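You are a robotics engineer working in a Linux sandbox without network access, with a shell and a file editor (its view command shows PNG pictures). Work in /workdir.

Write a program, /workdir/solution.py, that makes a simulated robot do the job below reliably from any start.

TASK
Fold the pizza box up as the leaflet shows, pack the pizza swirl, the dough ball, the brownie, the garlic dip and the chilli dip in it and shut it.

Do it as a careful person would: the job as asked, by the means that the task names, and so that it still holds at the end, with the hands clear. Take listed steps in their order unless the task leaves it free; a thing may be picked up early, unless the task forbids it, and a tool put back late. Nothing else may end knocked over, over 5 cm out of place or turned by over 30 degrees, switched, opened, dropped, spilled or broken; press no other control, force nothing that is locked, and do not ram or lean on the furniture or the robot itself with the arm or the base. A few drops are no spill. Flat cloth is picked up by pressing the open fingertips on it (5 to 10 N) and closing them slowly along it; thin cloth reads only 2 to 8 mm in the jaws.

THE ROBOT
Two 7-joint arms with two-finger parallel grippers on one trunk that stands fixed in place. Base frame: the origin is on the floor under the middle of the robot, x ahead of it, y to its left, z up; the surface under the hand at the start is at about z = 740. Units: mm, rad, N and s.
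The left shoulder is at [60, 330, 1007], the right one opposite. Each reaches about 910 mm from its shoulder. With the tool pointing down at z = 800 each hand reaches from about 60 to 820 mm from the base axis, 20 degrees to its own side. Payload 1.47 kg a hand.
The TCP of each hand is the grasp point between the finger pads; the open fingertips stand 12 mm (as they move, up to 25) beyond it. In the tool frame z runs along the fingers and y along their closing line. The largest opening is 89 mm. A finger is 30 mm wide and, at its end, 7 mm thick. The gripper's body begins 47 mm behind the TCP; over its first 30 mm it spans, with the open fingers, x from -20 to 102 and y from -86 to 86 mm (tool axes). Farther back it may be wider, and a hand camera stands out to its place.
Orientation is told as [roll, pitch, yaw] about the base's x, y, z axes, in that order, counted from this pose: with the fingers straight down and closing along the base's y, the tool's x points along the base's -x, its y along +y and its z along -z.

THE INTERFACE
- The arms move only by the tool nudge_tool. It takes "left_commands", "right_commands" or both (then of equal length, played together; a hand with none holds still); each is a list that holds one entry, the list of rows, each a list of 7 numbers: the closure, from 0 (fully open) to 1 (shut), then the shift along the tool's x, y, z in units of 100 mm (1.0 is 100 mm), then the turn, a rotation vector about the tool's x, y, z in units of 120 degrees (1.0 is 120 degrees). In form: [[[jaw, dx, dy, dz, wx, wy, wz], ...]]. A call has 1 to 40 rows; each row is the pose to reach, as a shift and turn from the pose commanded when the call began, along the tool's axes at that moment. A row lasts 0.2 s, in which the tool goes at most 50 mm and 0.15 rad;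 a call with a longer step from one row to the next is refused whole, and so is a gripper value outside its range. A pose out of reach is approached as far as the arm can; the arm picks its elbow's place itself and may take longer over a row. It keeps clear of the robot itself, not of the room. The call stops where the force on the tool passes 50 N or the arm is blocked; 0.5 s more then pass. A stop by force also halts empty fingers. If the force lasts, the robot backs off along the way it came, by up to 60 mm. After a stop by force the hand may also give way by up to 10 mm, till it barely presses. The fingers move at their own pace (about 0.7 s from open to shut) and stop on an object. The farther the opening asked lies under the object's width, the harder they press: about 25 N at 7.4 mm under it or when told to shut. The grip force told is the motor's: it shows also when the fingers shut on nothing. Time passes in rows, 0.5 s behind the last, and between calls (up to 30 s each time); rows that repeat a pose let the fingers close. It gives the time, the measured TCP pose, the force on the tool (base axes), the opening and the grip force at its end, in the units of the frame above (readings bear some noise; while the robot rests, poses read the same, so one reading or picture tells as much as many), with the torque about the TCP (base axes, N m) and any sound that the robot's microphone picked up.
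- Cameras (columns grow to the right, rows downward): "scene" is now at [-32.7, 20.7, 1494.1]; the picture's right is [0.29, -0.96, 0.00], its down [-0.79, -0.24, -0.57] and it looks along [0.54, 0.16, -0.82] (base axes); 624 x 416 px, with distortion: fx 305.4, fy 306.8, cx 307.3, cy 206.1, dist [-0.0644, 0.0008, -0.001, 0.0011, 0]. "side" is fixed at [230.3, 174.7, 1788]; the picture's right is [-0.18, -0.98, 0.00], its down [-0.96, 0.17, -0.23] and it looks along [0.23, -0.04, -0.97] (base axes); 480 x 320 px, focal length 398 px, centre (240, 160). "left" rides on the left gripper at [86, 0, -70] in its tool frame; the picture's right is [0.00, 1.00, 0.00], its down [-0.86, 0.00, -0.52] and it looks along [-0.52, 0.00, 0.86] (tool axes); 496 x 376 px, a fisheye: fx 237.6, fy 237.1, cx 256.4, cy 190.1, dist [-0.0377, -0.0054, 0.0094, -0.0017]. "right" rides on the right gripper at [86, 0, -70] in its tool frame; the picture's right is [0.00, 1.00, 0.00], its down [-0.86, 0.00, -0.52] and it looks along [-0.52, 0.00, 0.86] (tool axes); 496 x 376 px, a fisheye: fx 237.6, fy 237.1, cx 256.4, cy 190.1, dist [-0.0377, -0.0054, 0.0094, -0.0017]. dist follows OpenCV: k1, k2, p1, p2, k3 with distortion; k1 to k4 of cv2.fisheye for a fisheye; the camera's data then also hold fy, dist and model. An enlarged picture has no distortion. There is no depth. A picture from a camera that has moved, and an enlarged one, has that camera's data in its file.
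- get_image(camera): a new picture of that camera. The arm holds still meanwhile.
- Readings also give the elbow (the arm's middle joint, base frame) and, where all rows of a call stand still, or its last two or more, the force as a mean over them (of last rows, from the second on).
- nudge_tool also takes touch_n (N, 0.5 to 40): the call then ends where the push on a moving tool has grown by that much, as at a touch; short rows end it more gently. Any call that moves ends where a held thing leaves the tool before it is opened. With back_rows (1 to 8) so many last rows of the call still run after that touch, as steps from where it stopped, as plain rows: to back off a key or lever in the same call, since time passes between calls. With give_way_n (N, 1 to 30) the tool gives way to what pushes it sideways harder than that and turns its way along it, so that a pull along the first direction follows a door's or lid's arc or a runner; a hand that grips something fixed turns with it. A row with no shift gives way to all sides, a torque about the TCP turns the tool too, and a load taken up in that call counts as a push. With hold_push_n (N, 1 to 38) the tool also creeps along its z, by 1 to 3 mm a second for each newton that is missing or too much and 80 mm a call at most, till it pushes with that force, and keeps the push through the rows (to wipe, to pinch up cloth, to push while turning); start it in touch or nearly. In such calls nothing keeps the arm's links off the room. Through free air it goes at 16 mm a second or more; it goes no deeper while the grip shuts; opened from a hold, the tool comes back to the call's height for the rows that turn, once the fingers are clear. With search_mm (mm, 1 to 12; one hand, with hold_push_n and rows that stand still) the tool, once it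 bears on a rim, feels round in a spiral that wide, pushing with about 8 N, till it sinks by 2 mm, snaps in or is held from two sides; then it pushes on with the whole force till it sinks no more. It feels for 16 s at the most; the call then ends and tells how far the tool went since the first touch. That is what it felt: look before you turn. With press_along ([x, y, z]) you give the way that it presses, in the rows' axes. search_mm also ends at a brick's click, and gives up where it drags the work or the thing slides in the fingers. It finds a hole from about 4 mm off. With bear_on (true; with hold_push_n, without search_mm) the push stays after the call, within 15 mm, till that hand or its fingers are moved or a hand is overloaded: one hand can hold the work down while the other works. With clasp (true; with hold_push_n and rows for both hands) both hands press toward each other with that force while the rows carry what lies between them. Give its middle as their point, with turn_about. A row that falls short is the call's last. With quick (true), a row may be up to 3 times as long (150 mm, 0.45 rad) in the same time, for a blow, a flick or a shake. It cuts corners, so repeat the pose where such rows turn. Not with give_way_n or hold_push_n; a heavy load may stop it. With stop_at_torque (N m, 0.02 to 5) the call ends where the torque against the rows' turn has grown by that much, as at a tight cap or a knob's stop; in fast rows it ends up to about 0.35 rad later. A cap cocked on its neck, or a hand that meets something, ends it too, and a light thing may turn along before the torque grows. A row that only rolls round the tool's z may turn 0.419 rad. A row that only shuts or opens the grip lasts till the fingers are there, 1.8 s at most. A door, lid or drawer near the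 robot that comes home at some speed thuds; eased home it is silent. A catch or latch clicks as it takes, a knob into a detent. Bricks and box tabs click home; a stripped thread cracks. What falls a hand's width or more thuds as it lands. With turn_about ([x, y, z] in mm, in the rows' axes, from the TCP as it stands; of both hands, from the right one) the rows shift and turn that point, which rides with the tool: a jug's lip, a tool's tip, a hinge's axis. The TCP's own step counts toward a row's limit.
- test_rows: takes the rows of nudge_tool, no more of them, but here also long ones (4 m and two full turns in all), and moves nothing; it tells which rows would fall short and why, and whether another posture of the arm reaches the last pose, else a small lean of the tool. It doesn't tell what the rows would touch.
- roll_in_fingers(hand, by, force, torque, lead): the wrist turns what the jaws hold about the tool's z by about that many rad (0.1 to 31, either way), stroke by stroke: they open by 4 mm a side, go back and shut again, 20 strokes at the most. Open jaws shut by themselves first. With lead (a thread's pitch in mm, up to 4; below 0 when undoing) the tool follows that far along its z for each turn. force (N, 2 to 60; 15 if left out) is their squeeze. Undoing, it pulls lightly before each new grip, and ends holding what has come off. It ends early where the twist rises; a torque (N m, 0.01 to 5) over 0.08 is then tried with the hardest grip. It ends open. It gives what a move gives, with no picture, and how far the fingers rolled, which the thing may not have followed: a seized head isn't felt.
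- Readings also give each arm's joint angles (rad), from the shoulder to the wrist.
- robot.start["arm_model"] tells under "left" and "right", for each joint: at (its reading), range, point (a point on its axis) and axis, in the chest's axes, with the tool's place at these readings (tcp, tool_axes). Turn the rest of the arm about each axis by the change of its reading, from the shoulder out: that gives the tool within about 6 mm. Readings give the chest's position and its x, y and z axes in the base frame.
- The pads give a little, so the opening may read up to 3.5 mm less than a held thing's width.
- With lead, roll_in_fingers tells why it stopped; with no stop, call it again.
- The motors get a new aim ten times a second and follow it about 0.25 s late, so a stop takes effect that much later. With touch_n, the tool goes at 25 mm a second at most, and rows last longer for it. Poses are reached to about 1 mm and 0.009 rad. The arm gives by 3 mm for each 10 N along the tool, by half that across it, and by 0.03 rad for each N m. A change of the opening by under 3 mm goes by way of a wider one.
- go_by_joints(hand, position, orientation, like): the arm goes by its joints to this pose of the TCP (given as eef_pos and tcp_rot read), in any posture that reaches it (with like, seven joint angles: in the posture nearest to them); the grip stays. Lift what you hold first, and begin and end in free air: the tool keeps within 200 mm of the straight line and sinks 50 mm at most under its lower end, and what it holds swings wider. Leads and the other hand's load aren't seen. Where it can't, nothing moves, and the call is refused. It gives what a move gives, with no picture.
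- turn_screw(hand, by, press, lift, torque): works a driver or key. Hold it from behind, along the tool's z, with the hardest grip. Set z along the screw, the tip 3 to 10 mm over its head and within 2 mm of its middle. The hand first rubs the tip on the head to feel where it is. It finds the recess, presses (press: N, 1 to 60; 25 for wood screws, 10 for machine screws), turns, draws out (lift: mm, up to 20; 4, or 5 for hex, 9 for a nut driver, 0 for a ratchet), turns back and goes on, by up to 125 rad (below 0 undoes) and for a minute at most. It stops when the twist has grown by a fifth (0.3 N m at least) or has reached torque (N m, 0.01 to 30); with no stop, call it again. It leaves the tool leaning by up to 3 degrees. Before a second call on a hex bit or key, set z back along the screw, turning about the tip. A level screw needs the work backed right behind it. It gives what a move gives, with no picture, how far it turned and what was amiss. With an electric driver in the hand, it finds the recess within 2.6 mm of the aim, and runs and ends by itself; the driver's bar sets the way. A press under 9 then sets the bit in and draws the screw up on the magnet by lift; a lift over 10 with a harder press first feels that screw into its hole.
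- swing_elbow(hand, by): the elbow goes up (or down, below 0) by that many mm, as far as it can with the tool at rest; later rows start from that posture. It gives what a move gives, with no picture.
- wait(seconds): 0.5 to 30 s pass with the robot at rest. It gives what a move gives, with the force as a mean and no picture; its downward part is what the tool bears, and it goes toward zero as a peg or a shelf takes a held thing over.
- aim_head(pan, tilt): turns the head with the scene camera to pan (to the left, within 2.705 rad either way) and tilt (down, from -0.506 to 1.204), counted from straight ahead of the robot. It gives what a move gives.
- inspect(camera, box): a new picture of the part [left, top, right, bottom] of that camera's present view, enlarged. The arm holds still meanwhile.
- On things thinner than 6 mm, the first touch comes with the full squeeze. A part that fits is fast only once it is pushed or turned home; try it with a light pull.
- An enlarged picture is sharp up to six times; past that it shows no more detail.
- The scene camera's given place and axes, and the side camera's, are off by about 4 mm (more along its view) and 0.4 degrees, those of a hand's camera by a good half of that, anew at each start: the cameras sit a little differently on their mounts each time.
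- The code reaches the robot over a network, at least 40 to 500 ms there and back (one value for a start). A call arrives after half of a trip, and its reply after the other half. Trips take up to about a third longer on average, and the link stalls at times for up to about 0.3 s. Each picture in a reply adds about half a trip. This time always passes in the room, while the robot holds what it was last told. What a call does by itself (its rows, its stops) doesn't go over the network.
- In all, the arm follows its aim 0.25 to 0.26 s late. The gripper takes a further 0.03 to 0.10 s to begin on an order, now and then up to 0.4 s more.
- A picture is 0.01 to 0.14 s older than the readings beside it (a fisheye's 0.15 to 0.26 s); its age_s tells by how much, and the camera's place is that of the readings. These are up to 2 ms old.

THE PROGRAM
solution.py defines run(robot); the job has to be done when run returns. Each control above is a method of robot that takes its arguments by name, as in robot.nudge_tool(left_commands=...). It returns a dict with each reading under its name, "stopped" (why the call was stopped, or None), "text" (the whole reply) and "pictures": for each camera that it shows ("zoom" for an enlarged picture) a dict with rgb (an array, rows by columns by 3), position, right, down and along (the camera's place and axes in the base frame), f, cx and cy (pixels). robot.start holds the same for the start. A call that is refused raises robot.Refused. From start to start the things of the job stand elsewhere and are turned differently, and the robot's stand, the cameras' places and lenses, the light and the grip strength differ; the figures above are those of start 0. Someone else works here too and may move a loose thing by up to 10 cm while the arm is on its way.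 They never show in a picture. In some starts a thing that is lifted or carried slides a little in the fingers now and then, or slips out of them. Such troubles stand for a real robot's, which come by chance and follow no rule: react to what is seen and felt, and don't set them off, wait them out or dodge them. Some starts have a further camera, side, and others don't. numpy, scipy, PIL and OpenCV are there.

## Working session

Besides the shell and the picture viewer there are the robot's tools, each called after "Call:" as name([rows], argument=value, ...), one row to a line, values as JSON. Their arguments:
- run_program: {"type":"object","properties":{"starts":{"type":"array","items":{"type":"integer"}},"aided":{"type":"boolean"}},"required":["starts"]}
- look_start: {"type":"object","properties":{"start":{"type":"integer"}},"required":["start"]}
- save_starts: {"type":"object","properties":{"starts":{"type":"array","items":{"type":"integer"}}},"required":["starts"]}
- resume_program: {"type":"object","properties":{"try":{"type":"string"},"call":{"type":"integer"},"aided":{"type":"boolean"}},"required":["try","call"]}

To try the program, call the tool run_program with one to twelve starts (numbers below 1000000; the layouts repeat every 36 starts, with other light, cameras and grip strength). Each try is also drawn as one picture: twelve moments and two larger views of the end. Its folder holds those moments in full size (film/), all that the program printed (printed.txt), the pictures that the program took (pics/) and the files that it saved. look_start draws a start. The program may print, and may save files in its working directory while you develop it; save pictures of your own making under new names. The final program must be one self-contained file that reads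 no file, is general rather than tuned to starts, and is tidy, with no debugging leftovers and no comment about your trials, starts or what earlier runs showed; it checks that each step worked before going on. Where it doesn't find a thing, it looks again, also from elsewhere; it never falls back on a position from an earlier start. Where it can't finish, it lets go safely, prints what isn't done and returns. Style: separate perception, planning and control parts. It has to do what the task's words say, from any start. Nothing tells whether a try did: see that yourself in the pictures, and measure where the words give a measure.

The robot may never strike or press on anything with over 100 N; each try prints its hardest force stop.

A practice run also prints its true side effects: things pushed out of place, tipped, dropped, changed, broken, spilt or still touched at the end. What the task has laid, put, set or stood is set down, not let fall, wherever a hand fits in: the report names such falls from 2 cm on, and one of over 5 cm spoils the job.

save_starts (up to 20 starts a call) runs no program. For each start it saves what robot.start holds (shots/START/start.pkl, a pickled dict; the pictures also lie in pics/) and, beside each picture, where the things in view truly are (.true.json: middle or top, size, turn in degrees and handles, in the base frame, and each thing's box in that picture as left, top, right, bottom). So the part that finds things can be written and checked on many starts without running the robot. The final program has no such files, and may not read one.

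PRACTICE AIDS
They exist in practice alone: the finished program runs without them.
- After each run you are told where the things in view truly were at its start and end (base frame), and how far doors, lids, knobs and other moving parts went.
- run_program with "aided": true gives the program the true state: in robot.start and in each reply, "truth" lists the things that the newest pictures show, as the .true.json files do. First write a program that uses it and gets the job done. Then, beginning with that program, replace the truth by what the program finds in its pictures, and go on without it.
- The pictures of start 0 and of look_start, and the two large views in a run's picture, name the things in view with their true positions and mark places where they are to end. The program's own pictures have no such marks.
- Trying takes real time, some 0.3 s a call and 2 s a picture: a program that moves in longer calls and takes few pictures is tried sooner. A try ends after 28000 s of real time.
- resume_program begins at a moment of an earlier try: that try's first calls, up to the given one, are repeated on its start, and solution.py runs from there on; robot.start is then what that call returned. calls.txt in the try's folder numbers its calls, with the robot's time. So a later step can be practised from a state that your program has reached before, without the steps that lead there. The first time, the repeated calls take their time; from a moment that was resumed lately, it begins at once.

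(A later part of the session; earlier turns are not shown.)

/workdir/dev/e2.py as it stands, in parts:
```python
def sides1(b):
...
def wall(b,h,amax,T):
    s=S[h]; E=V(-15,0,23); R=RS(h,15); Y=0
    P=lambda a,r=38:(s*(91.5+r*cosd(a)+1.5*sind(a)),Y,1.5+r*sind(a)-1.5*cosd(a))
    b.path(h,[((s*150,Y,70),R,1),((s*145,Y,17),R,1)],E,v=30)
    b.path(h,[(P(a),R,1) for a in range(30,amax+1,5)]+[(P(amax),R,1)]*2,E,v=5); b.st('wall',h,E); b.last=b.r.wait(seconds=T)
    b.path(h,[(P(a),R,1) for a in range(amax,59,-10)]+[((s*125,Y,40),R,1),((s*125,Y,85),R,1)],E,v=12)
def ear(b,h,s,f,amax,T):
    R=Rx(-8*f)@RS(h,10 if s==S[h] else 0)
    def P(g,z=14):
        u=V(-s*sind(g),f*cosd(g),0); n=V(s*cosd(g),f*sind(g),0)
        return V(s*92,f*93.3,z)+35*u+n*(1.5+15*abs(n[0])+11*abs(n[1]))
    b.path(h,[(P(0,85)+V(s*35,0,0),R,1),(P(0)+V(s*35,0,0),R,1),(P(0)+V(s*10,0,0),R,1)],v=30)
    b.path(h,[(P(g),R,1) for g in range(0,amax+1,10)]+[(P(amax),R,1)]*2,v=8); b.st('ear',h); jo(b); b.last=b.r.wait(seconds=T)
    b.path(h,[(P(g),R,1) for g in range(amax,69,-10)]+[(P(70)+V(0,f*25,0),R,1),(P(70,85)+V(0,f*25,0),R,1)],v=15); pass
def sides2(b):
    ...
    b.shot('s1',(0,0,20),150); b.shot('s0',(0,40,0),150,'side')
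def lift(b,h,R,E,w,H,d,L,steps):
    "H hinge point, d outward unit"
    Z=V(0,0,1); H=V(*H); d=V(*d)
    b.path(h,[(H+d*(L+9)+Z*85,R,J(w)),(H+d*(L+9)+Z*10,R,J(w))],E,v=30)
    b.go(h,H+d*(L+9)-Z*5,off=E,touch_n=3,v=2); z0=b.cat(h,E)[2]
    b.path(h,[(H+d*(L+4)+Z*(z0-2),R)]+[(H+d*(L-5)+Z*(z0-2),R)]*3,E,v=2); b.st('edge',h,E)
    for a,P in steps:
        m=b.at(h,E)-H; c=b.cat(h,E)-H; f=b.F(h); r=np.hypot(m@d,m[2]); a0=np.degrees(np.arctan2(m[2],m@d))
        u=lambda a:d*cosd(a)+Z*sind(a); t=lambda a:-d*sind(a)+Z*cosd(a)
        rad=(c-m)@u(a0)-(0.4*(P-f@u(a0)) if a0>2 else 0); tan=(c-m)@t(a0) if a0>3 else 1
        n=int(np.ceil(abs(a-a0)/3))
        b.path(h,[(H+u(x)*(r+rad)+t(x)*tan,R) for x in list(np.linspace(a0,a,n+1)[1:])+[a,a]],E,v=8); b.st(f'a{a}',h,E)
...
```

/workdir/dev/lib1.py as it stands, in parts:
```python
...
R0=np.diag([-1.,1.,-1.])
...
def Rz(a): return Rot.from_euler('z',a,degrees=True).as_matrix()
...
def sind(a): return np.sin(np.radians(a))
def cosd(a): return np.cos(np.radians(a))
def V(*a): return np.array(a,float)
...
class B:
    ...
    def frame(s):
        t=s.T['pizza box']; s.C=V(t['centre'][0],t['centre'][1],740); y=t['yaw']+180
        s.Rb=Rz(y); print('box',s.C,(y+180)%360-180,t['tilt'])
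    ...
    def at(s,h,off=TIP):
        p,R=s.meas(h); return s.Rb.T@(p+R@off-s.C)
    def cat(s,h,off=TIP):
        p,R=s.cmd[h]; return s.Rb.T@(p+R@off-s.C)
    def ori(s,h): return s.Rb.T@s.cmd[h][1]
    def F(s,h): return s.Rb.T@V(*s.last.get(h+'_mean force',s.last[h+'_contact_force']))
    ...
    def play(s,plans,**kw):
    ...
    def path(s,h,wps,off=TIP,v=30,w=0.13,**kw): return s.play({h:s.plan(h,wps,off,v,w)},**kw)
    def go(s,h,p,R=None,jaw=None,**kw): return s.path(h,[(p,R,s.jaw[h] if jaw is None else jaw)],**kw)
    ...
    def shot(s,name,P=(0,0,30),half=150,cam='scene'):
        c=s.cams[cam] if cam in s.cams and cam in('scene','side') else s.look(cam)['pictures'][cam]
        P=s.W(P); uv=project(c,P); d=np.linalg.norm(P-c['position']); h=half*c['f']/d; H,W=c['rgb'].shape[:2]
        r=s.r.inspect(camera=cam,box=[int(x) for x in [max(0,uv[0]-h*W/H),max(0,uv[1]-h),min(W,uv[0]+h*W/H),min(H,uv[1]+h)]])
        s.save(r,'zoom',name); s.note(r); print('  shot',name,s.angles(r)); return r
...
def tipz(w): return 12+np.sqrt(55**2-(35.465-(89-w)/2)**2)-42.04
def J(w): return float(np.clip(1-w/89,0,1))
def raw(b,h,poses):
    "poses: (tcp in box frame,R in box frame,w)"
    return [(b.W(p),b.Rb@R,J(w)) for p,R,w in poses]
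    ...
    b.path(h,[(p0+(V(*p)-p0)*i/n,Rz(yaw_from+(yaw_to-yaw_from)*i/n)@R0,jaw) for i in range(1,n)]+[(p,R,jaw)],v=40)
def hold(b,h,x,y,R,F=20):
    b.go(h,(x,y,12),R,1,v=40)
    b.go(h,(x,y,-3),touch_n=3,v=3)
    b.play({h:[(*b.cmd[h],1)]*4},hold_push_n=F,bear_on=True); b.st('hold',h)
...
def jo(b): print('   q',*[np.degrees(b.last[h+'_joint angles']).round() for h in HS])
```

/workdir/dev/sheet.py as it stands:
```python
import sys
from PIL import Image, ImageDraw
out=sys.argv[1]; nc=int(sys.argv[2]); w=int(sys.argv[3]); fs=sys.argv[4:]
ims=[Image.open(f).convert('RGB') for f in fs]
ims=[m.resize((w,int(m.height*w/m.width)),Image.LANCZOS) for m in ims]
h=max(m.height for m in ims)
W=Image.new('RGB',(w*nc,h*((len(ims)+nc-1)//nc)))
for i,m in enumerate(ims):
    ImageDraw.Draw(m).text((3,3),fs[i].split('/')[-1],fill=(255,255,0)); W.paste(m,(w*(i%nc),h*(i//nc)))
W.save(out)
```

View /workdir/v.png

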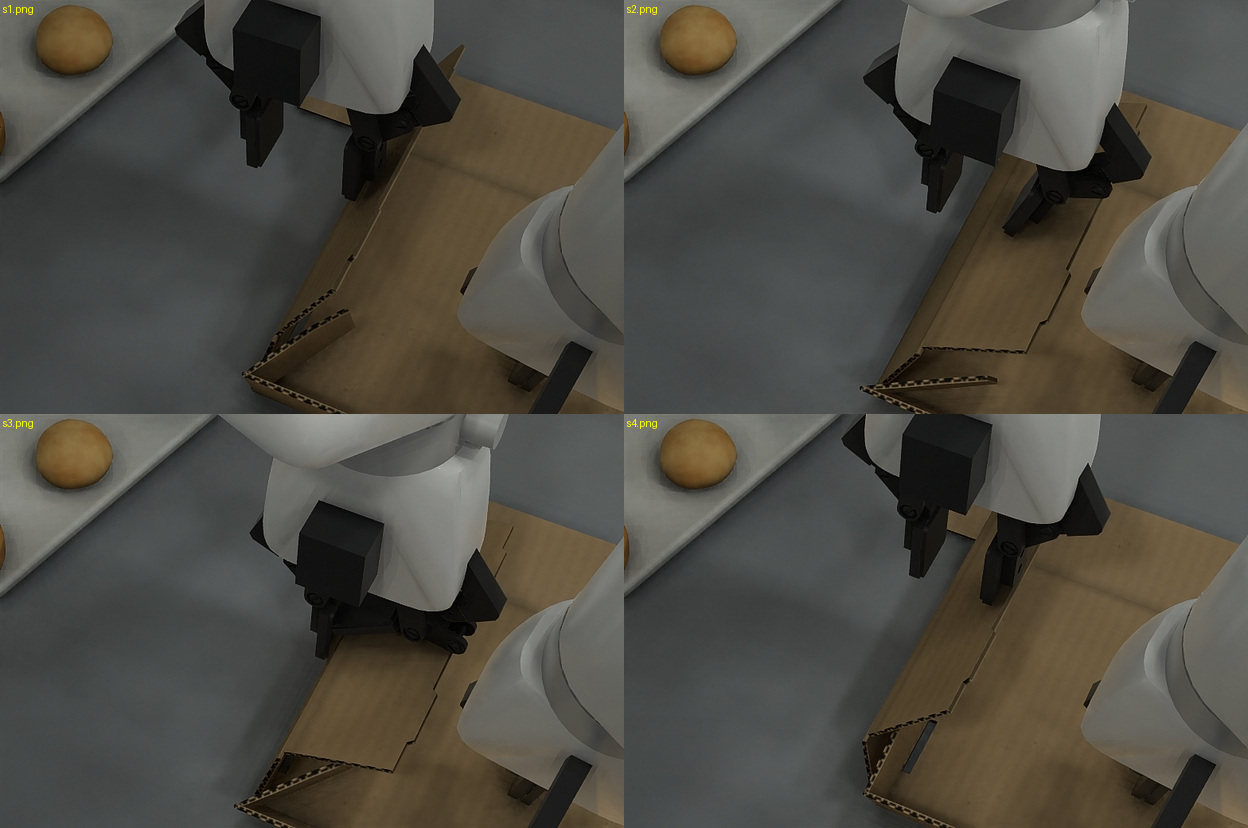

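```bash
cd /workdir; python - <<'EOF'
s=open('dev/e2.py').read()
s=s.replace("b.path(h,[((s*150,Y,70),R,1),((s*145,Y,17),R,1)],E,v=30)","b.path(h,[((s*158,Y,70),R,1),((s*158,Y,17),R,1),((s*142,Y,15),R,1)],E,v=30)")
s=s.replace("; jo(b);",";")
a=s.index('def lift'); s=s[:a]
open('dev/e2.py','w').write(s)
EOF
cat > dev/e3.py <<'EOF'
Z=V(0,0,1)
def padR(d,l,yaw):
    "lean outward (d) by l"
    return Rot.from_rotvec(np.cross(Z,d)*np.radians(l)).as_matrix()@Rz(yaw)@R0
def padE(d,yaw,w): return V(0,w/2*np.sign((Rz(yaw)@R0)[:,1]@d),tipz(w))
def lift(b,h,yaw,H,d,L,steps,bite=6,w=40,top=85):
    H=V(*H); d=V(*d); R=padR(d,8,yaw); E=padE(d,yaw,w)
    b.path(h,[(H+d*(L+12)+Z*top,R,J(w)),(H+d*(L+10)+Z*10,R,J(w))],E,v=30)
    b.go(h,H+d*(L+9)-Z*5,off=E,touch_n=3,v=2); z0=b.cat(h,E)[2]
    b.path(h,[(H+d*(L+4)+Z*(z0-2),R)]+[(H+d*(L-bite)+Z*(z0-2),R)]*3,E,v=2); b.st('edge',h,E)
    u=lambda a:d*cosd(a)+Z*sind(a); t=lambda a:-d*sind(a)+Z*cosd(a)
    for a,P in steps:
        m=b.at(h,E)-H; c=b.cat(h,E)-H; f=b.F(h); r=np.hypot(m@d,m[2]); a0=np.degrees(np.arctan2(m[2],m@d))
        rad=(c-m)@u(a0)-(0.4*(P-f@u(a0)) if m[2]>3 else 0); tan=(c-m)@t(a0) if m[2]>3 else 1
        n=int(np.ceil(np.radians(abs(a-a0))*r/5))
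        b.path(h,[(H+u(x)*(r+rad)+t(x)*tan,R) for x in list(np.linspace(a0,a,n+1)[1:])+[a,a]],E,v=8); b.st(f'a{a}',h,E)
    b.go(h,H+u(a)*L+d*20+Z*3,off=E)
def padrows(b,h,yaw,d,pts,v=8,still=2):
    "pts: (point of outer pad corner, w, lean)"
    out=[]; w0=89*(1-b.jaw[h]); z=b.ori(h)[:,2]; q0=np.r_[b.cat(h,padE(d,yaw,w0)),w0,np.degrees(np.arctan2(-z@d,-z[2]))]
    for p,w,l in pts:
        q=np.r_[p,w,l]; n=int(max(1,np.ceil(np.linalg.norm((q-q0)[:4])/v),np.ceil(abs(q[4]-q0[4])/7)))
        for i in range(1,n+1):
            x=q0+(q-q0)*i/n; R=padR(d,x[4],yaw); out.append((x[:3]-R@padE(d,yaw,x[3]),R,x[3]))
        q0=q
    r=b.play({h:raw(b,h,out+[out[-1]]*still)})
    if 'click' in r['text']: print('   ',[l for l in r['text'].split('\n') if 'click' in l])
def padpt(H,d,L,a,l,deep=18):
    u=lambda a:d*cosd(a)+Z*sind(a); c=max(a,90-l)
    return H+Z*1.5+L*u(a)-deep*u(c)+1.5*(d*sind(c)-Z*cosd(c))
def front(b):
    h='left'; yaw=-180; d=V(0,1,0); H=V(0,151,0)
    def st(tag): w=b.last[h+'_width']; b.st(tag+' w%.0f f%.0f'%(w,b.last[h+'_finger_force']),h,padE(d,yaw,w))
    rows=lambda pts,**kw:padrows(b,h,yaw,d,pts,**kw)
    lift(b,h,yaw,H,d,55.7,[(8,10),(16,12),(26,12),(38,10),(52,8),(66,6),(50,3),(35,0)],bite=8); st('free')
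    rows([((0,215,8),40,20),((0,200,8),40,20)])
    rows([(padpt(H,d,55,a,20),40,20) for a in range(30,91,10)]); st('90')
    rows([(padpt(H,d,55,a,20),40,20) for a in range(100,141,10)]); st('140'); b.shot('s1',(0,120,30),110)
    b.last=b.r.wait(seconds=6)
    rows([(padpt(H,d,55,a,20),40,20) for a in range(130,69,-10)]+[((0,180,36),89,8)]); st('rest')
    H=V(0,96.5,0)
    lift(b,h,yaw,H,d,55,[(8,10),(18,12),(30,11),(45,9),(60,7),(45,3),(30,0)],bite=8,w=89,top=30); st('free'); b.shot('s2',(0,120,30),110)
def roll(b):
    h='left'; yaw=-180; d=V(0,1,0); H=V(0,96.5,0)
    def st(tag): w=b.last[h+'_width']; b.st(tag+' w%.0f f%.0f'%(w,b.last[h+'_finger_force']),h,padE(d,yaw,w))
    rows=lambda pts,**kw:padrows(b,h,yaw,d,pts,**kw)
    rows([((0,160,8),89,25),((0,145,8),89,25)])
    rows([(padpt(H,d,53,a,l,14),89,l) for a,l in [(30,25),(40,28),(50,32),(60,36)]]); st('60')
    rows([(padpt(H,d,53,a,l,12),89,l) for a,l in [(70,40),(80,45),(90,45)]]); st('90'); b.shot('s3',(0,100,30),110)
    for z,w,l in [(42,55,45),(42,48,30),(40,44,15),(36,38,5),(30,30,0),(22,22,0),(15,15,0),(12,8,0),(12,0,0)]:
        rows([((0,97.5 if w>10 else 94+w/2,z),w,l)],v=5); st('nut')
        if w in(44,22): b.shot(f's4_{w}',(0,100,30),110)
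    rows([((0,108,12),30,0)]); rows([((0,108,90),30,0)],v=20); st('end'); b.shot('s5',(0,100,30),110)
def run(robot):
    b=B(robot); b.frame(); sides1(b); b.frame(); sides2(b); b.frame(); b.shot('s0',(0,110,0),90,'side'); front(b); b.frame(); roll(b)
EOF
sed -i 's/def hold(b,h,x,y,R,F=20)/def hold(b,h,x,y,R,F=24)/' dev/lib1.py; cat dev/lib1.py dev/e2.py dev/e3.py > solution.py
```

```text
(no output)
```

Call:
run_program(starts=[2], aided=true)

```text
start 2: the program ran to its end; ended at 271 s after 116 calls; force stops 0; side effects: pizza box is still touched; picture: runs/026_start2/film.png
truly, at the start (base frame, mm): pizza box middle [477.0, 122.0, 741.0], turned -178.0 degrees; pizza swirl middle [456.0, 439.0, 761.0], turned 77.0 degrees; pizza box inside top [477.0, 121.0, 743.0], turned -178.0 degrees; dough ball middle [549.0, 418.0, 764.0], turned 117.0 degrees; brownie middle [642.0, 397.0, 760.0], turned 85.0 degrees; garlic dip middle [519.0, 504.0, 762.0], turned -103.0 degrees; chilli dip middle [613.0, 483.0, 762.0], turned -83.0 degrees; pizza box back wall middle [481.0, -1.0, 741.0], turned to -0.0 degrees (shut 90.0, open 0.0); pizza box right back ear middle [363.0, -4.0, 741.0], turned to 0.0 degrees (shut 90.0, open 0.0); pizza box lid middle [484.0, -119.0, 741.0], turned to 0.0 degrees (shut 90.0, open 0.0); pizza box left back ear middle [599.0, 3.0, 741.0], turned to 0.0 degrees (shut 90.0, open 0.0); pizza box right side middle [359.0, 119.0, 741.0], turned to 0.0 degrees (shut 90.0, open 0.0); pizza box right lid wing middle [377.0, -126.0, 741.0], turned to 0.0 degrees (shut 90.0, open 0.0); pizza box left side middle [595.0, 126.0, 741.0], turned to 0.0 degrees (shut 90.0, open 0.0); pizza box left lid wing middle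 [592.0, -119.0, 741.0], turned to 0.0 degrees (shut 90.0, open 0.0); white serving board middle [558.0, 457.0, 745.0], turned -103.0 degrees
truly, at the end (base frame, mm): pizza box middle [475.0, 127.0, 741.0], turned -177.0 degrees; pizza swirl middle [456.0, 439.0, 761.0], turned 77.0 degrees; pizza box inside top [475.0, 126.0, 743.0], turned -177.0 degrees; dough ball middle [549.0, 418.0, 764.0], turned 117.0 degrees; brownie middle [642.0, 397.0, 760.0], turned 85.0 degrees; garlic dip middle [519.0, 504.0, 762.0], turned -103.0 degrees; chilli dip middle [613.0, 483.0, 762.0], turned -83.0 degrees; pizza box inner wall middle [470.0, 235.0, 800.0], turned to 87.6 degrees (shut 90.0, open 0.0); pizza box wall top middle [468.0, 257.0, 787.0], turned to 16.2 degrees (shut 90.0, open 0.0); pizza box front wall middle [469.0, 240.0, 763.0], turned to 52.6 degrees (shut 90.0, open 0.0); pizza box back wall middle [481.0, 4.0, 741.0], turned to 0.1 degrees (shut 90.0, open 0.0); pizza box right side middle [357.0, 122.0, 742.0], turned to 0.5 degrees (shut 90.0, open 0.0); pizza box left side middle [593.0, 133.0, 742.0], turned to 0.2 degrees (shut 90.0, open 0.0); pizza box right back ear middle [363.0, -1.0, 742.0], turned to 0.3 degrees (shut 90.0, open 0.0); pizza box left back ear middle [598.0, 11.0, 742.0], turned to 0.3 degrees (shut 90.0, open 0.0); pizza box left front ear middle [587.0, 256.0, 742.0], turned to 0.1 degrees (shut 90.0, open 0.0)
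truly, parts that move: pizza box back wall turns from 90 (shut) to 0 (open) degrees: -0 at the start, -1.2 to 0.1 on the way, 0.1 at the end; pizza box right back ear turns from 90 (shut) to 0 (open) degrees: 0 at the start, 0 to 0.3 on the way, 0.3 at the end; pizza box lid turns from 90 (shut) to 0 (open) degrees: 0 at the start, -0.1 to 0 on the way, -0.1 at the end; pizza box left back ear turns from 90 (shut) to 0 (open) degrees: 0 at the start, 0 to 0.3 on the way, 0.3 at the end; pizza box right side turns from 90 (shut) to 0 (open) degrees: 0 at the start, 0 to 2.3 on the way, 0.5 at the end; pizza box right lid wing turns from 90 (shut) to 0 (open) degrees: 0 at the start, 0 to 0 on the way, 0 at the end; pizza box left side turns from 90 (shut) to 0 (open) degrees: 0 at the start, -0.2 to 2.3 on the way, 0.2 at the end; pizza box left lid wing turns from 90 (shut) to 0 (open) degrees: 0 at the start, 0 to 0 on the way, 0 at the end
 t=232.8 l [  1.5 152.8   7.3] F [ 0.9 15.2  1.4] | f1=6 f2=21 f3=70 @474,127,741 y3 t0
a18 t=234.3 l [  1.6 150.8  16.2] F [ 0.7 14.   1.3] | f1=15 f2=21 f3=70 @474,126,741 y3 t0
a30 t=235.8 l [  1.5 145.5  28.2] F [ 0.3 11.8  3.4] | f1=27 f2=21 f3=67 @474,126,741 y3 t0
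a45 t=237.4 l [  1.3 137.4  39.7] F [-0.7 10.3  5.6] | f1=41 f2=21 f3=66 @474,126,741 y3 t0
a60 t=239.2 l [  1.5 124.7  50.2] F [-2.8  7.8  8. ] | f1=57 f2=20 f3=66 @474,126,741 y3 t0
a45 t=240.9 l [  1.2 135.6  41.1] F [1.  2.6 0.6] | f1=45 f2=18 f3=66 @474,126,741 y3 t0
a30 t=242.7 l [  0.9 145.1  29.5] F [ 0.2  0.6 -0.2] | f1=30 f2=16 f3=66 @474,126,741 y3 t0
free w89 f0 t=243.4 l [ -0.1 164.9  30.4] F [-1.4 -0.3  0.5] | f1=26 f2=16 f3=66 @474,126,741 y3 t0
  shot s2 f1=26 f2=16 f3=66 @474,126,741 y3 t0
box [474. 126. 740.] 3.0 0
60 w89 f0 t=248.4 l [  0.4 118.6  34.1] F [-0.8  3.  -1.5] | f1=58 f2=16 f3=66 @475,127,741 y3 t0
90 w89 f1 t=250.0 l [ 1.  98.8 42.3] F [-1.   2.8 -0.9] | f1=88 f2=16 f3=66 @475,127,741 y3 t0
  shot s3 f1=88 f2=16 f3=66 @475,127,741 y3 t0
nut w56 f1 t=252.6 l [ 0.7 99.  41.7] F [0.8 1.9 0.8] | f1=88 f2=16 f3=66 @475,127,741 y3 t0
nut w48 f1 t=254.3 l [ 0.1 99.  41.7] F [-0.7  1.3  0.4] | f1=88 f2=17 f3=69 @475,127,741 y3 t0
nut w44 f1 t=256.4 l [ 1.  99.  40.3] F [0.  1.  1.5] | f1=89 f2=20 f3=85 @475,127,741 y3 t0
  shot s4_44 f1=89 f2=20 f3=85 @475,127,741 y3 t0
nut w38 f1 t=258.6 l [ 1.  98.6 36. ] F [-0.5  0.6  2.2] | f1=90 f2=24 f3=100 @475,127,741 y3 t0
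  !! stopped stopped in row 3 (left hand): the held thing left the tool; the commanded pose is now the measured one
nut w30 f3 t=259.7 l [ 1.6 97.6 33.5] F [ 1.5  1.1 -0.3] | f1=92 f2=26 f3=110 @475,127,741 y3 t0
  !! stopped stopped in row 5 (left hand): the held thing left the tool; the commanded pose is now the measured one
nut w26 f2 t=261.1 l [ 1.8 98.  26.9] F [0.4 1.6 5.5] | f1=92 f2=27 f3=121 @475,127,741 y3 t0
  shot s4_22 f1=92 f2=27 f3=121 @475,127,741 y3 t0
  !! stopped stopped in row 4 (left hand): the held thing left the tool; the commanded pose is now the measured one
nut w16 f4 t=262.6 l [ 2. 98. 20.] F [ 1.1  4.4 -1.6] | f1=92 f2=28 f3=138 @475,127,741 y3 t0
nut w9 f3 t=264.2 l [ 2.2 98.2 16.1] F [-0.   4.   6.1] | f1=92 f2=26 f3=150 @475,127,741 y3 t0
nut w6 f28 t=265.9 l [ 2.3 98.7 15.9] F [0.3 7.7 7.4] | f1=90 f2=26 f3=154 @475,127,741 y3 t0
end w30 f0 t=270.8 l [  1.7 106.3  92.3] F [-0.2  0.2  0.6] | f1=53 f2=16 f3=88 @475,127,741 y3 t0
  shot s5 f1=53 f2=16 f3=88 @475,127,741 y3 t0
```

```bash
cd /workdir; R=runs/026_start2; grep -n -A24 'edge t' $R/printed.txt | head -26 | cut -c1-200; python dev/sheet.py v.png 3 624 $R/s1.png $R/s2.png $R/s3.png $R/s4_44.png $R/s4_22.png $R/s5.png
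```

```text
28:edge t=194.5 l [  1.3 205.4   0.8] F [-0.1 10.2  3.6] |  @473,129,741 y3 t0
29-a8 t=195.8 l [  1.5 204.7   8.3] F [ 1.1 10.3  0.8] | f1=1 f2=3 f3=3 @473,129,741 y3 t0
30-a16 t=197.2 l [  1.4 203.7  13.3] F [ 0.  11.7  1.4] | f1=2 f2=5 f3=5 @473,128,741 y3 t0
31-a26 t=198.7 l [  1.2 200.4  23.6] F [ 0.2 12.7  2.8] | f1=2 f2=11 f3=11 @473,128,741 y3 t0
32-a38 t=200.3 l [  1.5 194.6  33.3] F [ 0.1 10.7  3.9] | f1=1 f2=18 f3=17 @473,128,741 y3 t0
33-a52 t=201.8 l [  1.4 185.5  42.7] F [-1.5 10.2  7.3] | f2=24 f3=27 @473,128,741 y3 t0
34-a66 t=203.4 l [  1.3 172.5  51.1] F [-0.7  6.3  6.4] | f2=25 f3=43 @473,128,741 y3 t0
35-a50 t=205.1 l [  1. 186.  43.] F [0.5 2.8 0.8] | f2=18 f3=33 @473,128,741 y3 t0
36-a35 t=206.9 l [  1.1 196.   32.7] F [0.1 0.1 0.2] | f2=9 f3=18 @474,128,741 y3 t0
37-free w40 f0 t=207.7 l [  0.3 217.7  35.4] F [-0.4 -0.5  0.5] | f2=9 f3=18 @474,128,741 y3 t0
38-90 w41 f3 t=213.0 l [  0.8 156.3  39.8] F [0.  6.1 2. ] | f1=9 f2=29 f3=47 @474,128,741 y3 t0
39-140 w40 f1 t=214.9 l [  1.1 125.8  27.7] F [-0.1  3.7  1.5] | f1=5 f2=34 f3=112 @474,128,741 y3 t0
40-  shot s1 f1=5 f2=34 f3=112 @474,128,741 y3 t0
41-rest w89 f0 t=225.6 l [  0.5 180.4  35.9] F [0.1 0.1 0.1] | f1=1 f2=16 f3=65 @474,128,741 y3 t0
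42:edge t=231.4 l [  1.3 154.    1. ] F [ 1.  16.   3.1] | f2=19 f3=70 @474,127,741 y3 t0
43-a8 t=232.8 l [  1.5 152.8   7.3] F [ 0.9 15.2  1.4] | f1=6 f2=21 f3=70 @474,127,741 y3 t0
44-a18 t=234.3 l [  1.6 150.8  16.2] F [ 0.7 14.   1.3] | f1=15 f2=21 f3=70 @474,126,741 y3 t0
45-a30 t=235.8 l [  1.5 145.5  28.2] F [ 0.3 11.8  3.4] | f1=27 f2=21 f3=67 @474,126,741 y3 t0
46-a45 t=237.4 l [  1.3 137.4  39.7] F [-0.7 10.3  5.6] | f1=41 f2=21 f3=66 @474,126,741 y3 t0
47-a60 t=239.2 l [  1.5 124.7  50.2] F [-2.8  7.8  8. ] | f1=57 f2=20 f3=66 @474,126,741 y3 t0
48-a45 t=240.9 l [  1.2 135.6  41.1] F [1.  2.6 0.6] | f1=45 f2=18 f3=66 @474,126,741 y3 t0
49-a30 t=242.7 l [  0.9 145.1  29.5] F [ 0.2  0.6 -0.2] | f1=30 f2=16 f3=66 @474,126,741 y3 t0
50-free w89 f0 t=243.4 l [ -0.1 164.9  30.4] F [-1.4 -0.3  0.5] | f1=26 f2=16 f3=66 @474,126,741 y3 t0
51-  shot s2 f1=26 f2=16 f3=66 @474,126,741 y3 t0
52-box [474. 126. 740.] 3.0 0
53-60 w89 f0 t=248.4 l [  0.4 118.6  34.1] F [-0.8  3.  -1.5] | f1=58 f2=16 f3=66 @475,127,741 y3 t0
```

View /workdir/v.png

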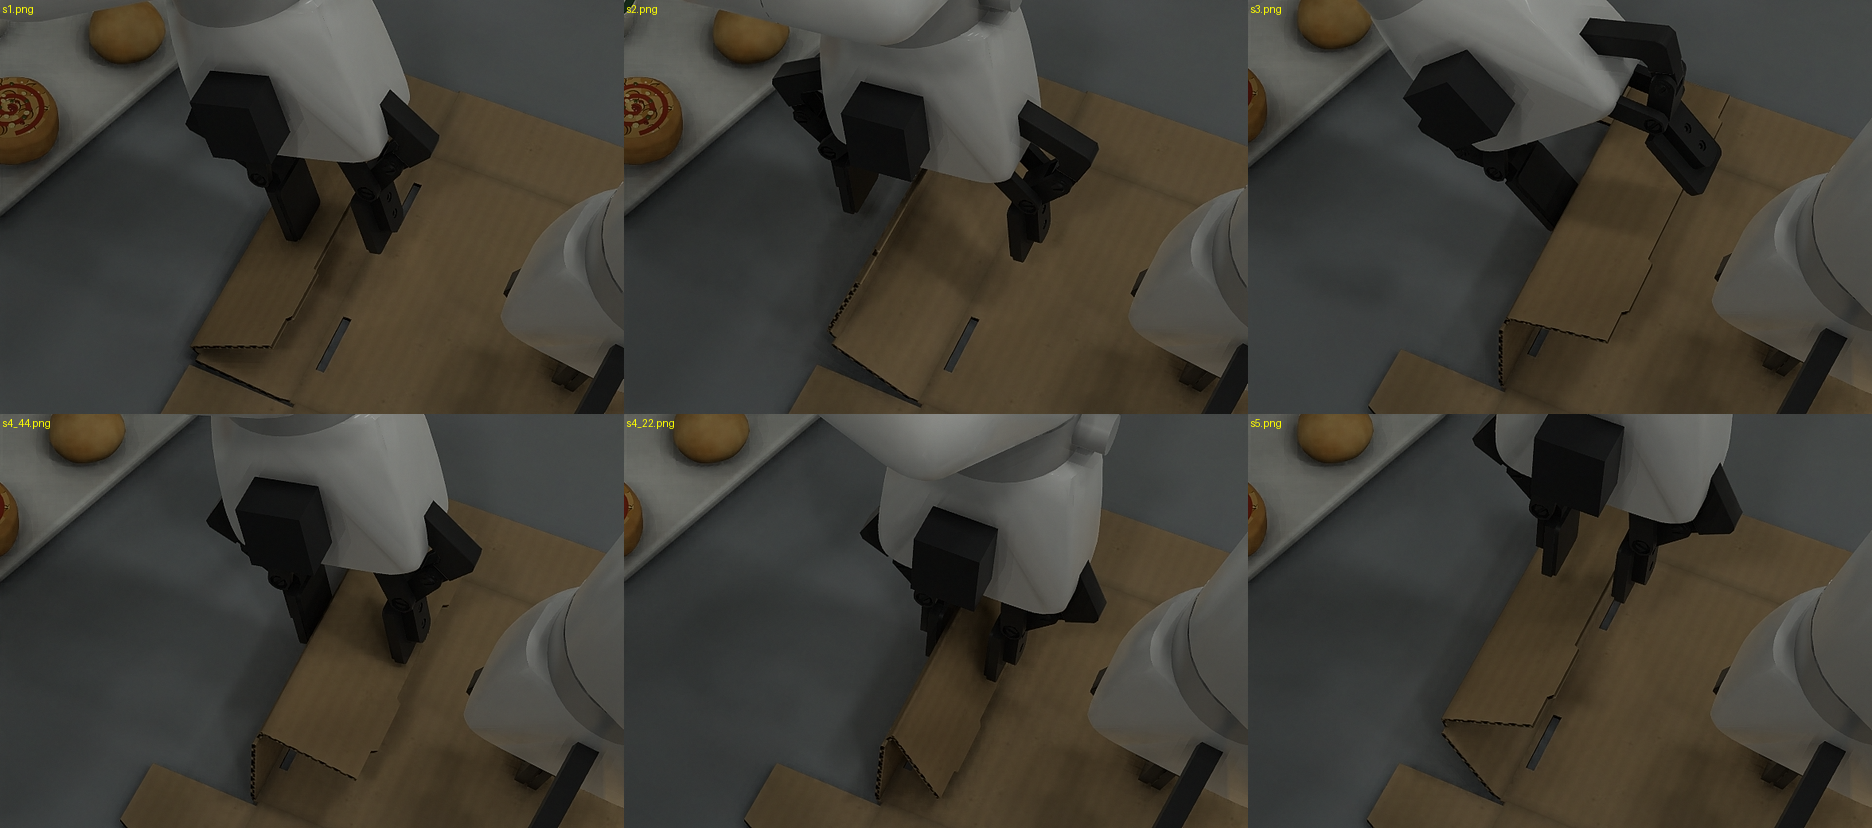

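```bash
cd /workdir; ls; ls dev runs; cat dev/lib1.py
```

```text
dev
geo.py
lay0.png
lay1.png
leaf.png
pics
rect.png
runs
sheet_scene0.png
sheet_scene1.png
sheet_side0.png
sheet_side1.png
shots
solution.py
start0
summ.py
v.png
dev:
e1.py
e2.py
e3.py
grect.py
layouts.py
lib0.py
lib1.py
rect.py
sheet.py

runs:
003_start27
004_start24
005_start24
006_start20
007_start20
008_start20
009_start20
010_start20
011_start20
012_start20
013_start20
014_start20
015_start30
016_start30
017_start30
018_start30
019_start30
020_start30
021_start30
022_start30
023_start30
024_start2
025_start2
026_start2
import numpy as np, cv2, pickle, time
from scipy.spatial.transform import Rotation as Rot, Slerp
from PIL import Image
np.set_printoptions(precision=1,suppress=True,linewidth=200)
R0=np.diag([-1.,1.,-1.])
def rpy2R(r): return Rot.from_euler('xyz',r).as_matrix()@R0
def R2rpy(R): return Rot.from_matrix(R@R0.T).as_euler('xyz')
def Rz(a): return Rot.from_euler('z',a,degrees=True).as_matrix()
def Rx(a): return Rot.from_euler('x',a,degrees=True).as_matrix()
def Ry(a): return Rot.from_euler('y',a,degrees=True).as_matrix()
def sind(a): return np.sin(np.radians(a))
def cosd(a): return np.cos(np.radians(a))
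def V(*a): return np.array(a,float)
TIP=V(0,0,24.5)
HS=('left','right')
SHORT={'left side':'Ls','right side':'Rs','left front ear':'Lfe','right front ear':'Rfe','left back ear':'Lbe','right back ear':'Rbe','front wall':'f1','wall top':'f2','inner wall':'f3','back wall':'k1','lid':'k2','lid flap':'k3','left lid wing':'Lw','right lid wing':'Rw'}
class B:
    def __init__(s,robot):
        s.r=robot; s.last=robot.start; s.cmd={}
        for h in HS: s.sync(h)
        s.jaw={h:(1. if robot.start[h+'_width']<2 else 1-robot.start[h+'_width']/89) for h in HS}
        s.C=V(0,0,740); s.Rb=np.eye(3); s.T={}; s.cams={}
        s.note(robot.start)
    def note(s,r):
        for t in r.get('truth') or []: s.T[t['name'].replace('pizza box ','')]=t
        for k,p in (r.get('pictures') or {}).items(): s.cams[k]=p
    def frame(s):
        t=s.T['pizza box']; s.C=V(t['centre'][0],t['centre'][1],740); y=t['yaw']+180
        s.Rb=Rz(y); print('box',s.C,(y+180)%360-180,t['tilt'])
    def meas(s,h): return V(*s.last[h+'_eef_pos']),rpy2R(s.last[h+'_tcp_rot'])
    def sync(s,h): s.cmd[h]=s.meas(h)
    def W(s,p): return s.C+s.Rb@V(*p)
    def at(s,h,off=TIP):
        p,R=s.meas(h); return s.Rb.T@(p+R@off-s.C)
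    def cat(s,h,off=TIP):
        p,R=s.cmd[h]; return s.Rb.T@(p+R@off-s.C)
    def ori(s,h): return s.Rb.T@s.cmd[h][1]
    def F(s,h): return s.Rb.T@V(*s.last.get(h+'_mean force',s.last[h+'_contact_force']))
    def plan(s,h,wps,off=TIP,v=30,w=0.13):
        p0,Ra=s.cmd[h]; q0=p0+Ra@off; j=s.jaw[h]; out=[]
        for wp in wps:
            q=s.W(wp[0]) if wp[0] is not None else q0; R=s.Rb@wp[1] if len(wp)>1 and wp[1] is not None else Ra
            if len(wp)>2: j=wp[2]
            rv=Rot.from_matrix(Ra.T@R).as_rotvec()
            n=max(1,int(np.ceil(max(np.linalg.norm(q-q0)/v,np.linalg.norm(rv)/w)-1e-6)))
            for i in range(1,n+1):
                Ri=Ra@Rot.from_rotvec(rv*i/n).as_matrix(); out.append((q0+(q-q0)*i/n-Ri@off,Ri,j))
            q0,Ra=q,R
        return out
    def play(s,plans,**kw):
        n=max(len(p) for p in plans.values())
        plans={h:p+[p[-1]]*(n-len(p)) for h,p in plans.items()}
        i=0
        while i<n:
            k=min(40,n-i)
            for h,pl in plans.items():
                for m in range(k):
                    if np.linalg.norm(Rot.from_matrix(s.cmd[h][1].T@pl[i+m][1]).as_rotvec())>2.6: k=m;break
            a={}
            for h,pl in plans.items():
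                p0,Ra=s.cmd[h]
                a[h+'_commands']=[[[float(j),*(Ra.T@(p-p0)/100),*(Rot.from_matrix(Ra.T@R).as_rotvec()/np.radians(120))] for p,R,j in pl[i:i+k]]]
            r=s.r.nudge_tool(**a,**kw); s.last=r; s.note(r)
            for h,pl in plans.items():
                old=s.cmd[h]
                s.cmd[h]=pl[i+k-1][:2]; s.jaw[h]=pl[i+k-1][2]
                e=np.linalg.norm(s.meas(h)[0]-s.cmd[h][0])
                if r['stopped'] and 'row\'s line' in r['stopped']:
                    seq=[old]+[x[:2] for x in pl[i:i+k]]; m=s.meas(h)[0]; best=None
                    for (pa,Ra),(pb,Rb) in zip(seq,seq[1:]):
                        d=pb-pa; t=np.clip((m-pa)@d/max(d@d,1e-9),0,1); e=np.linalg.norm(pa+t*d-m)
                        if best is None or e<best[0]: best=(e,pa+t*d,Ra@Rot.from_rotvec(t*Rot.from_matrix(Ra.T@Rb).as_rotvec()).as_matrix())
                    s.cmd[h]=best[1:]
                elif r['stopped'] or 'hold_push_n' in kw: s.sync(h)
                elif e>8+np.linalg.norm(r[h+'_contact_force']): print('  !! off by',h,round(e,1),[l for l in r['text'].split('\n') if ':' not in l[:32] and 'allow a turn' not in l]); s.sync(h)
            if r['stopped']:
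                if 'touch_n' not in kw: print('  !! stopped',r['stopped'])
                return r
            i+=k
        return r
    def path(s,h,wps,off=TIP,v=30,w=0.13,**kw): return s.play({h:s.plan(h,wps,off,v,w)},**kw)
    def go(s,h,p,R=None,jaw=None,**kw): return s.path(h,[(p,R,s.jaw[h] if jaw is None else jaw)],**kw)
    def look(s,cam='scene'):
        r=s.r.get_image(camera=cam); s.note(r); return r
    def angles(s,r=None):
        r=r or s.last
        return ' '.join(sorted(f"{SHORT[t['name'][10:]]}={t['now']:.0f}" for t in r.get('truth') or [] if 'now' in t and abs(t['now'])>0.7))+' '+' '.join('@%d,%d,%d y%d t%d'%(*t['centre'],(t['yaw']+360)%360-180,t['tilt']) for t in r.get('truth') or [] if t['name']=='pizza box')
    def st(s,tag,h,off=TIP):
        print(f"{tag} t={s.last['t']} {h[0]}",s.at(h,off),'F',s.F(h),'|',s.angles())
    def save(s,r,cam,name):
        p=r['pictures'][cam]; Image.fromarray(p['rgb']).save(name+'.png')
    def shot(s,name,P=(0,0,30),half=150,cam='scene'):
        c=s.cams[cam] if cam in s.cams and cam in('scene','side') else s.look(cam)['pictures'][cam]
        P=s.W(P); uv=project(c,P); d=np.linalg.norm(P-c['position']); h=half*c['f']/d; H,W=c['rgb'].shape[:2]
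        r=s.r.inspect(camera=cam,box=[int(x) for x in [max(0,uv[0]-h*W/H),max(0,uv[1]-h),min(W,uv[0]+h*W/H),min(H,uv[1]+h)]])
        s.save(r,'zoom',name); s.note(r); print('  shot',name,s.angles(r)); return r
def project(c,P):
    P=np.asarray(P,float)-c['position']; x=P@c['right']; y=P@c['down']; z=P@c['along']
    m=c.get('model'); fy=c.get('fy',c['f'])
    if m=='fisheye':
        r=np.hypot(x,y); t=np.arctan2(r,z); k=c['dist']; td=t*(1+k[0]*t**2+k[1]*t**4+k[2]*t**6+k[3]*t**8); sc=td/np.maximum(r,1e-9); u,v=x*sc,y*sc
    else:
        u,v=x/z,y/z
        if m=='radial':
            k1,k2,p1,p2,k3=c['dist']; r2=u*u+v*v; f=1+k1*r2+k2*r2**2+k3*r2**3
            u,v=u*f+2*p1*u*v+p2*(r2+2*u*u),v*f+p1*(r2+2*v*v)+2*p2*u*v
    return np.stack([c['f']*u+c['cx'],fy*v+c['cy']],-1)
def tipz(w): return 12+np.sqrt(55**2-(35.465-(89-w)/2)**2)-42.04
def J(w): return float(np.clip(1-w/89,0,1))
def raw(b,h,poses):
    "poses: (tcp in box frame,R in box frame,w)"
    return [(b.W(p),b.Rb@R,J(w)) for p,R,w in poses]
S={'left':1,'right':-1}
def RS(h,l=15): return Ry(l*S[h])@Rz(-180 if h=='left' else 0)@R0
def up(b,h,z):
    p=b.at(h); b.sync(h); p[2]=z; b.go(h,p,v=40)
def turn(b,h,p,R,yaw_from,yaw_to,jaw):
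    n=int(abs(yaw_to-yaw_from)//100)+1; p0=b.cat(h)
    b.path(h,[(p0+(V(*p)-p0)*i/n,Rz(yaw_from+(yaw_to-yaw_from)*i/n)@R0,jaw) for i in range(1,n)]+[(p,R,jaw)],v=40)
def hold(b,h,x,y,R,F=24):
    b.go(h,(x,y,12),R,1,v=40)
    b.go(h,(x,y,-3),touch_n=3,v=3)
    b.play({h:[(*b.cmd[h],1)]*4},hold_push_n=F,bear_on=True); b.st('hold',h)
class Arm:
    def __init__(s,start,h):
        m=start['arm_model'][h]; s.h=h; s.q0=V(*m['at']); s.ax=np.array(m['axis']); s.ax/=np.linalg.norm(s.ax,axis=1)[:,None]
        c=V(*start['chest position']); s.pt=np.array(m['point'])+c; s.p0=V(*m['tcp'])+c; s.R0=np.array(m['tool_axes']).T; s.rng=np.array(m['range'])
    def fk(s,q):
        R=np.eye(3); t=np.zeros(3); ax=[]; pt=[]
        for i in range(7):
            a=R@s.ax[i]; p=R@s.pt[i]+t; ax.append(a); pt.append(p)
            Q=Rot.from_rotvec(a*(q[i]-s.q0[i])).as_matrix(); R=Q@R; t=Q@(t-p)+p
        return R@s.p0+t,R@s.R0,np.array(ax),np.array(pt)
    def jac(s,q):
        p,R,ax,pt=s.fk(q); return np.vstack([np.cross(ax,p-pt).T,ax.T])
    def ik(s,p,R,j3=0):
        az=np.arctan2(p[1]-s.pt[0][1],p[0]-s.pt[0][0]); sg=s.ax[0][2]
        q=V(az*sg,0.2,j3,1.4,0,1.2,0)
        Rq=s.fk(q)[1]; q[6]=Rot.from_matrix(Rq.T@R).as_rotvec()[2]*np.sign(s.fk(q)[2][6]@Rq[:,2])
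        for _ in range(60):
            pq,Rq,_,_=s.fk(q); e=np.r_[p-pq,200*Rot.from_matrix(R@Rq.T).as_rotvec()]; Jm=s.jac(q); Jm[3:]*=200; Jm[:,2]=0
            d=Jm.T@np.linalg.solve(Jm@Jm.T+25*np.eye(6),e); q=np.clip(q+d/max(1,np.abs(d).max()/0.3),*s.rng.T)
        return q,np.linalg.norm(e)
def home(b,h,p,R,j3=0):
    a=Arm(b.r.start,h); R=b.Rb@R; P=b.W(p)-R@TIP; q,e=a.ik(P,R,j3)
    b.last=b.r.go_by_joints(hand=h,position=[float(x) for x in P],orientation=[float(x) for x in R2rpy(R)],like=[float(x) for x in q]); b.sync(h)
    print('home',h,np.degrees(q),round(e,1),np.degrees(b.last[h+'_joint angles']),b.last['stopped'])
def jo(b): print('   q',*[np.degrees(b.last[h+'_joint angles']).round() for h in HS])
```

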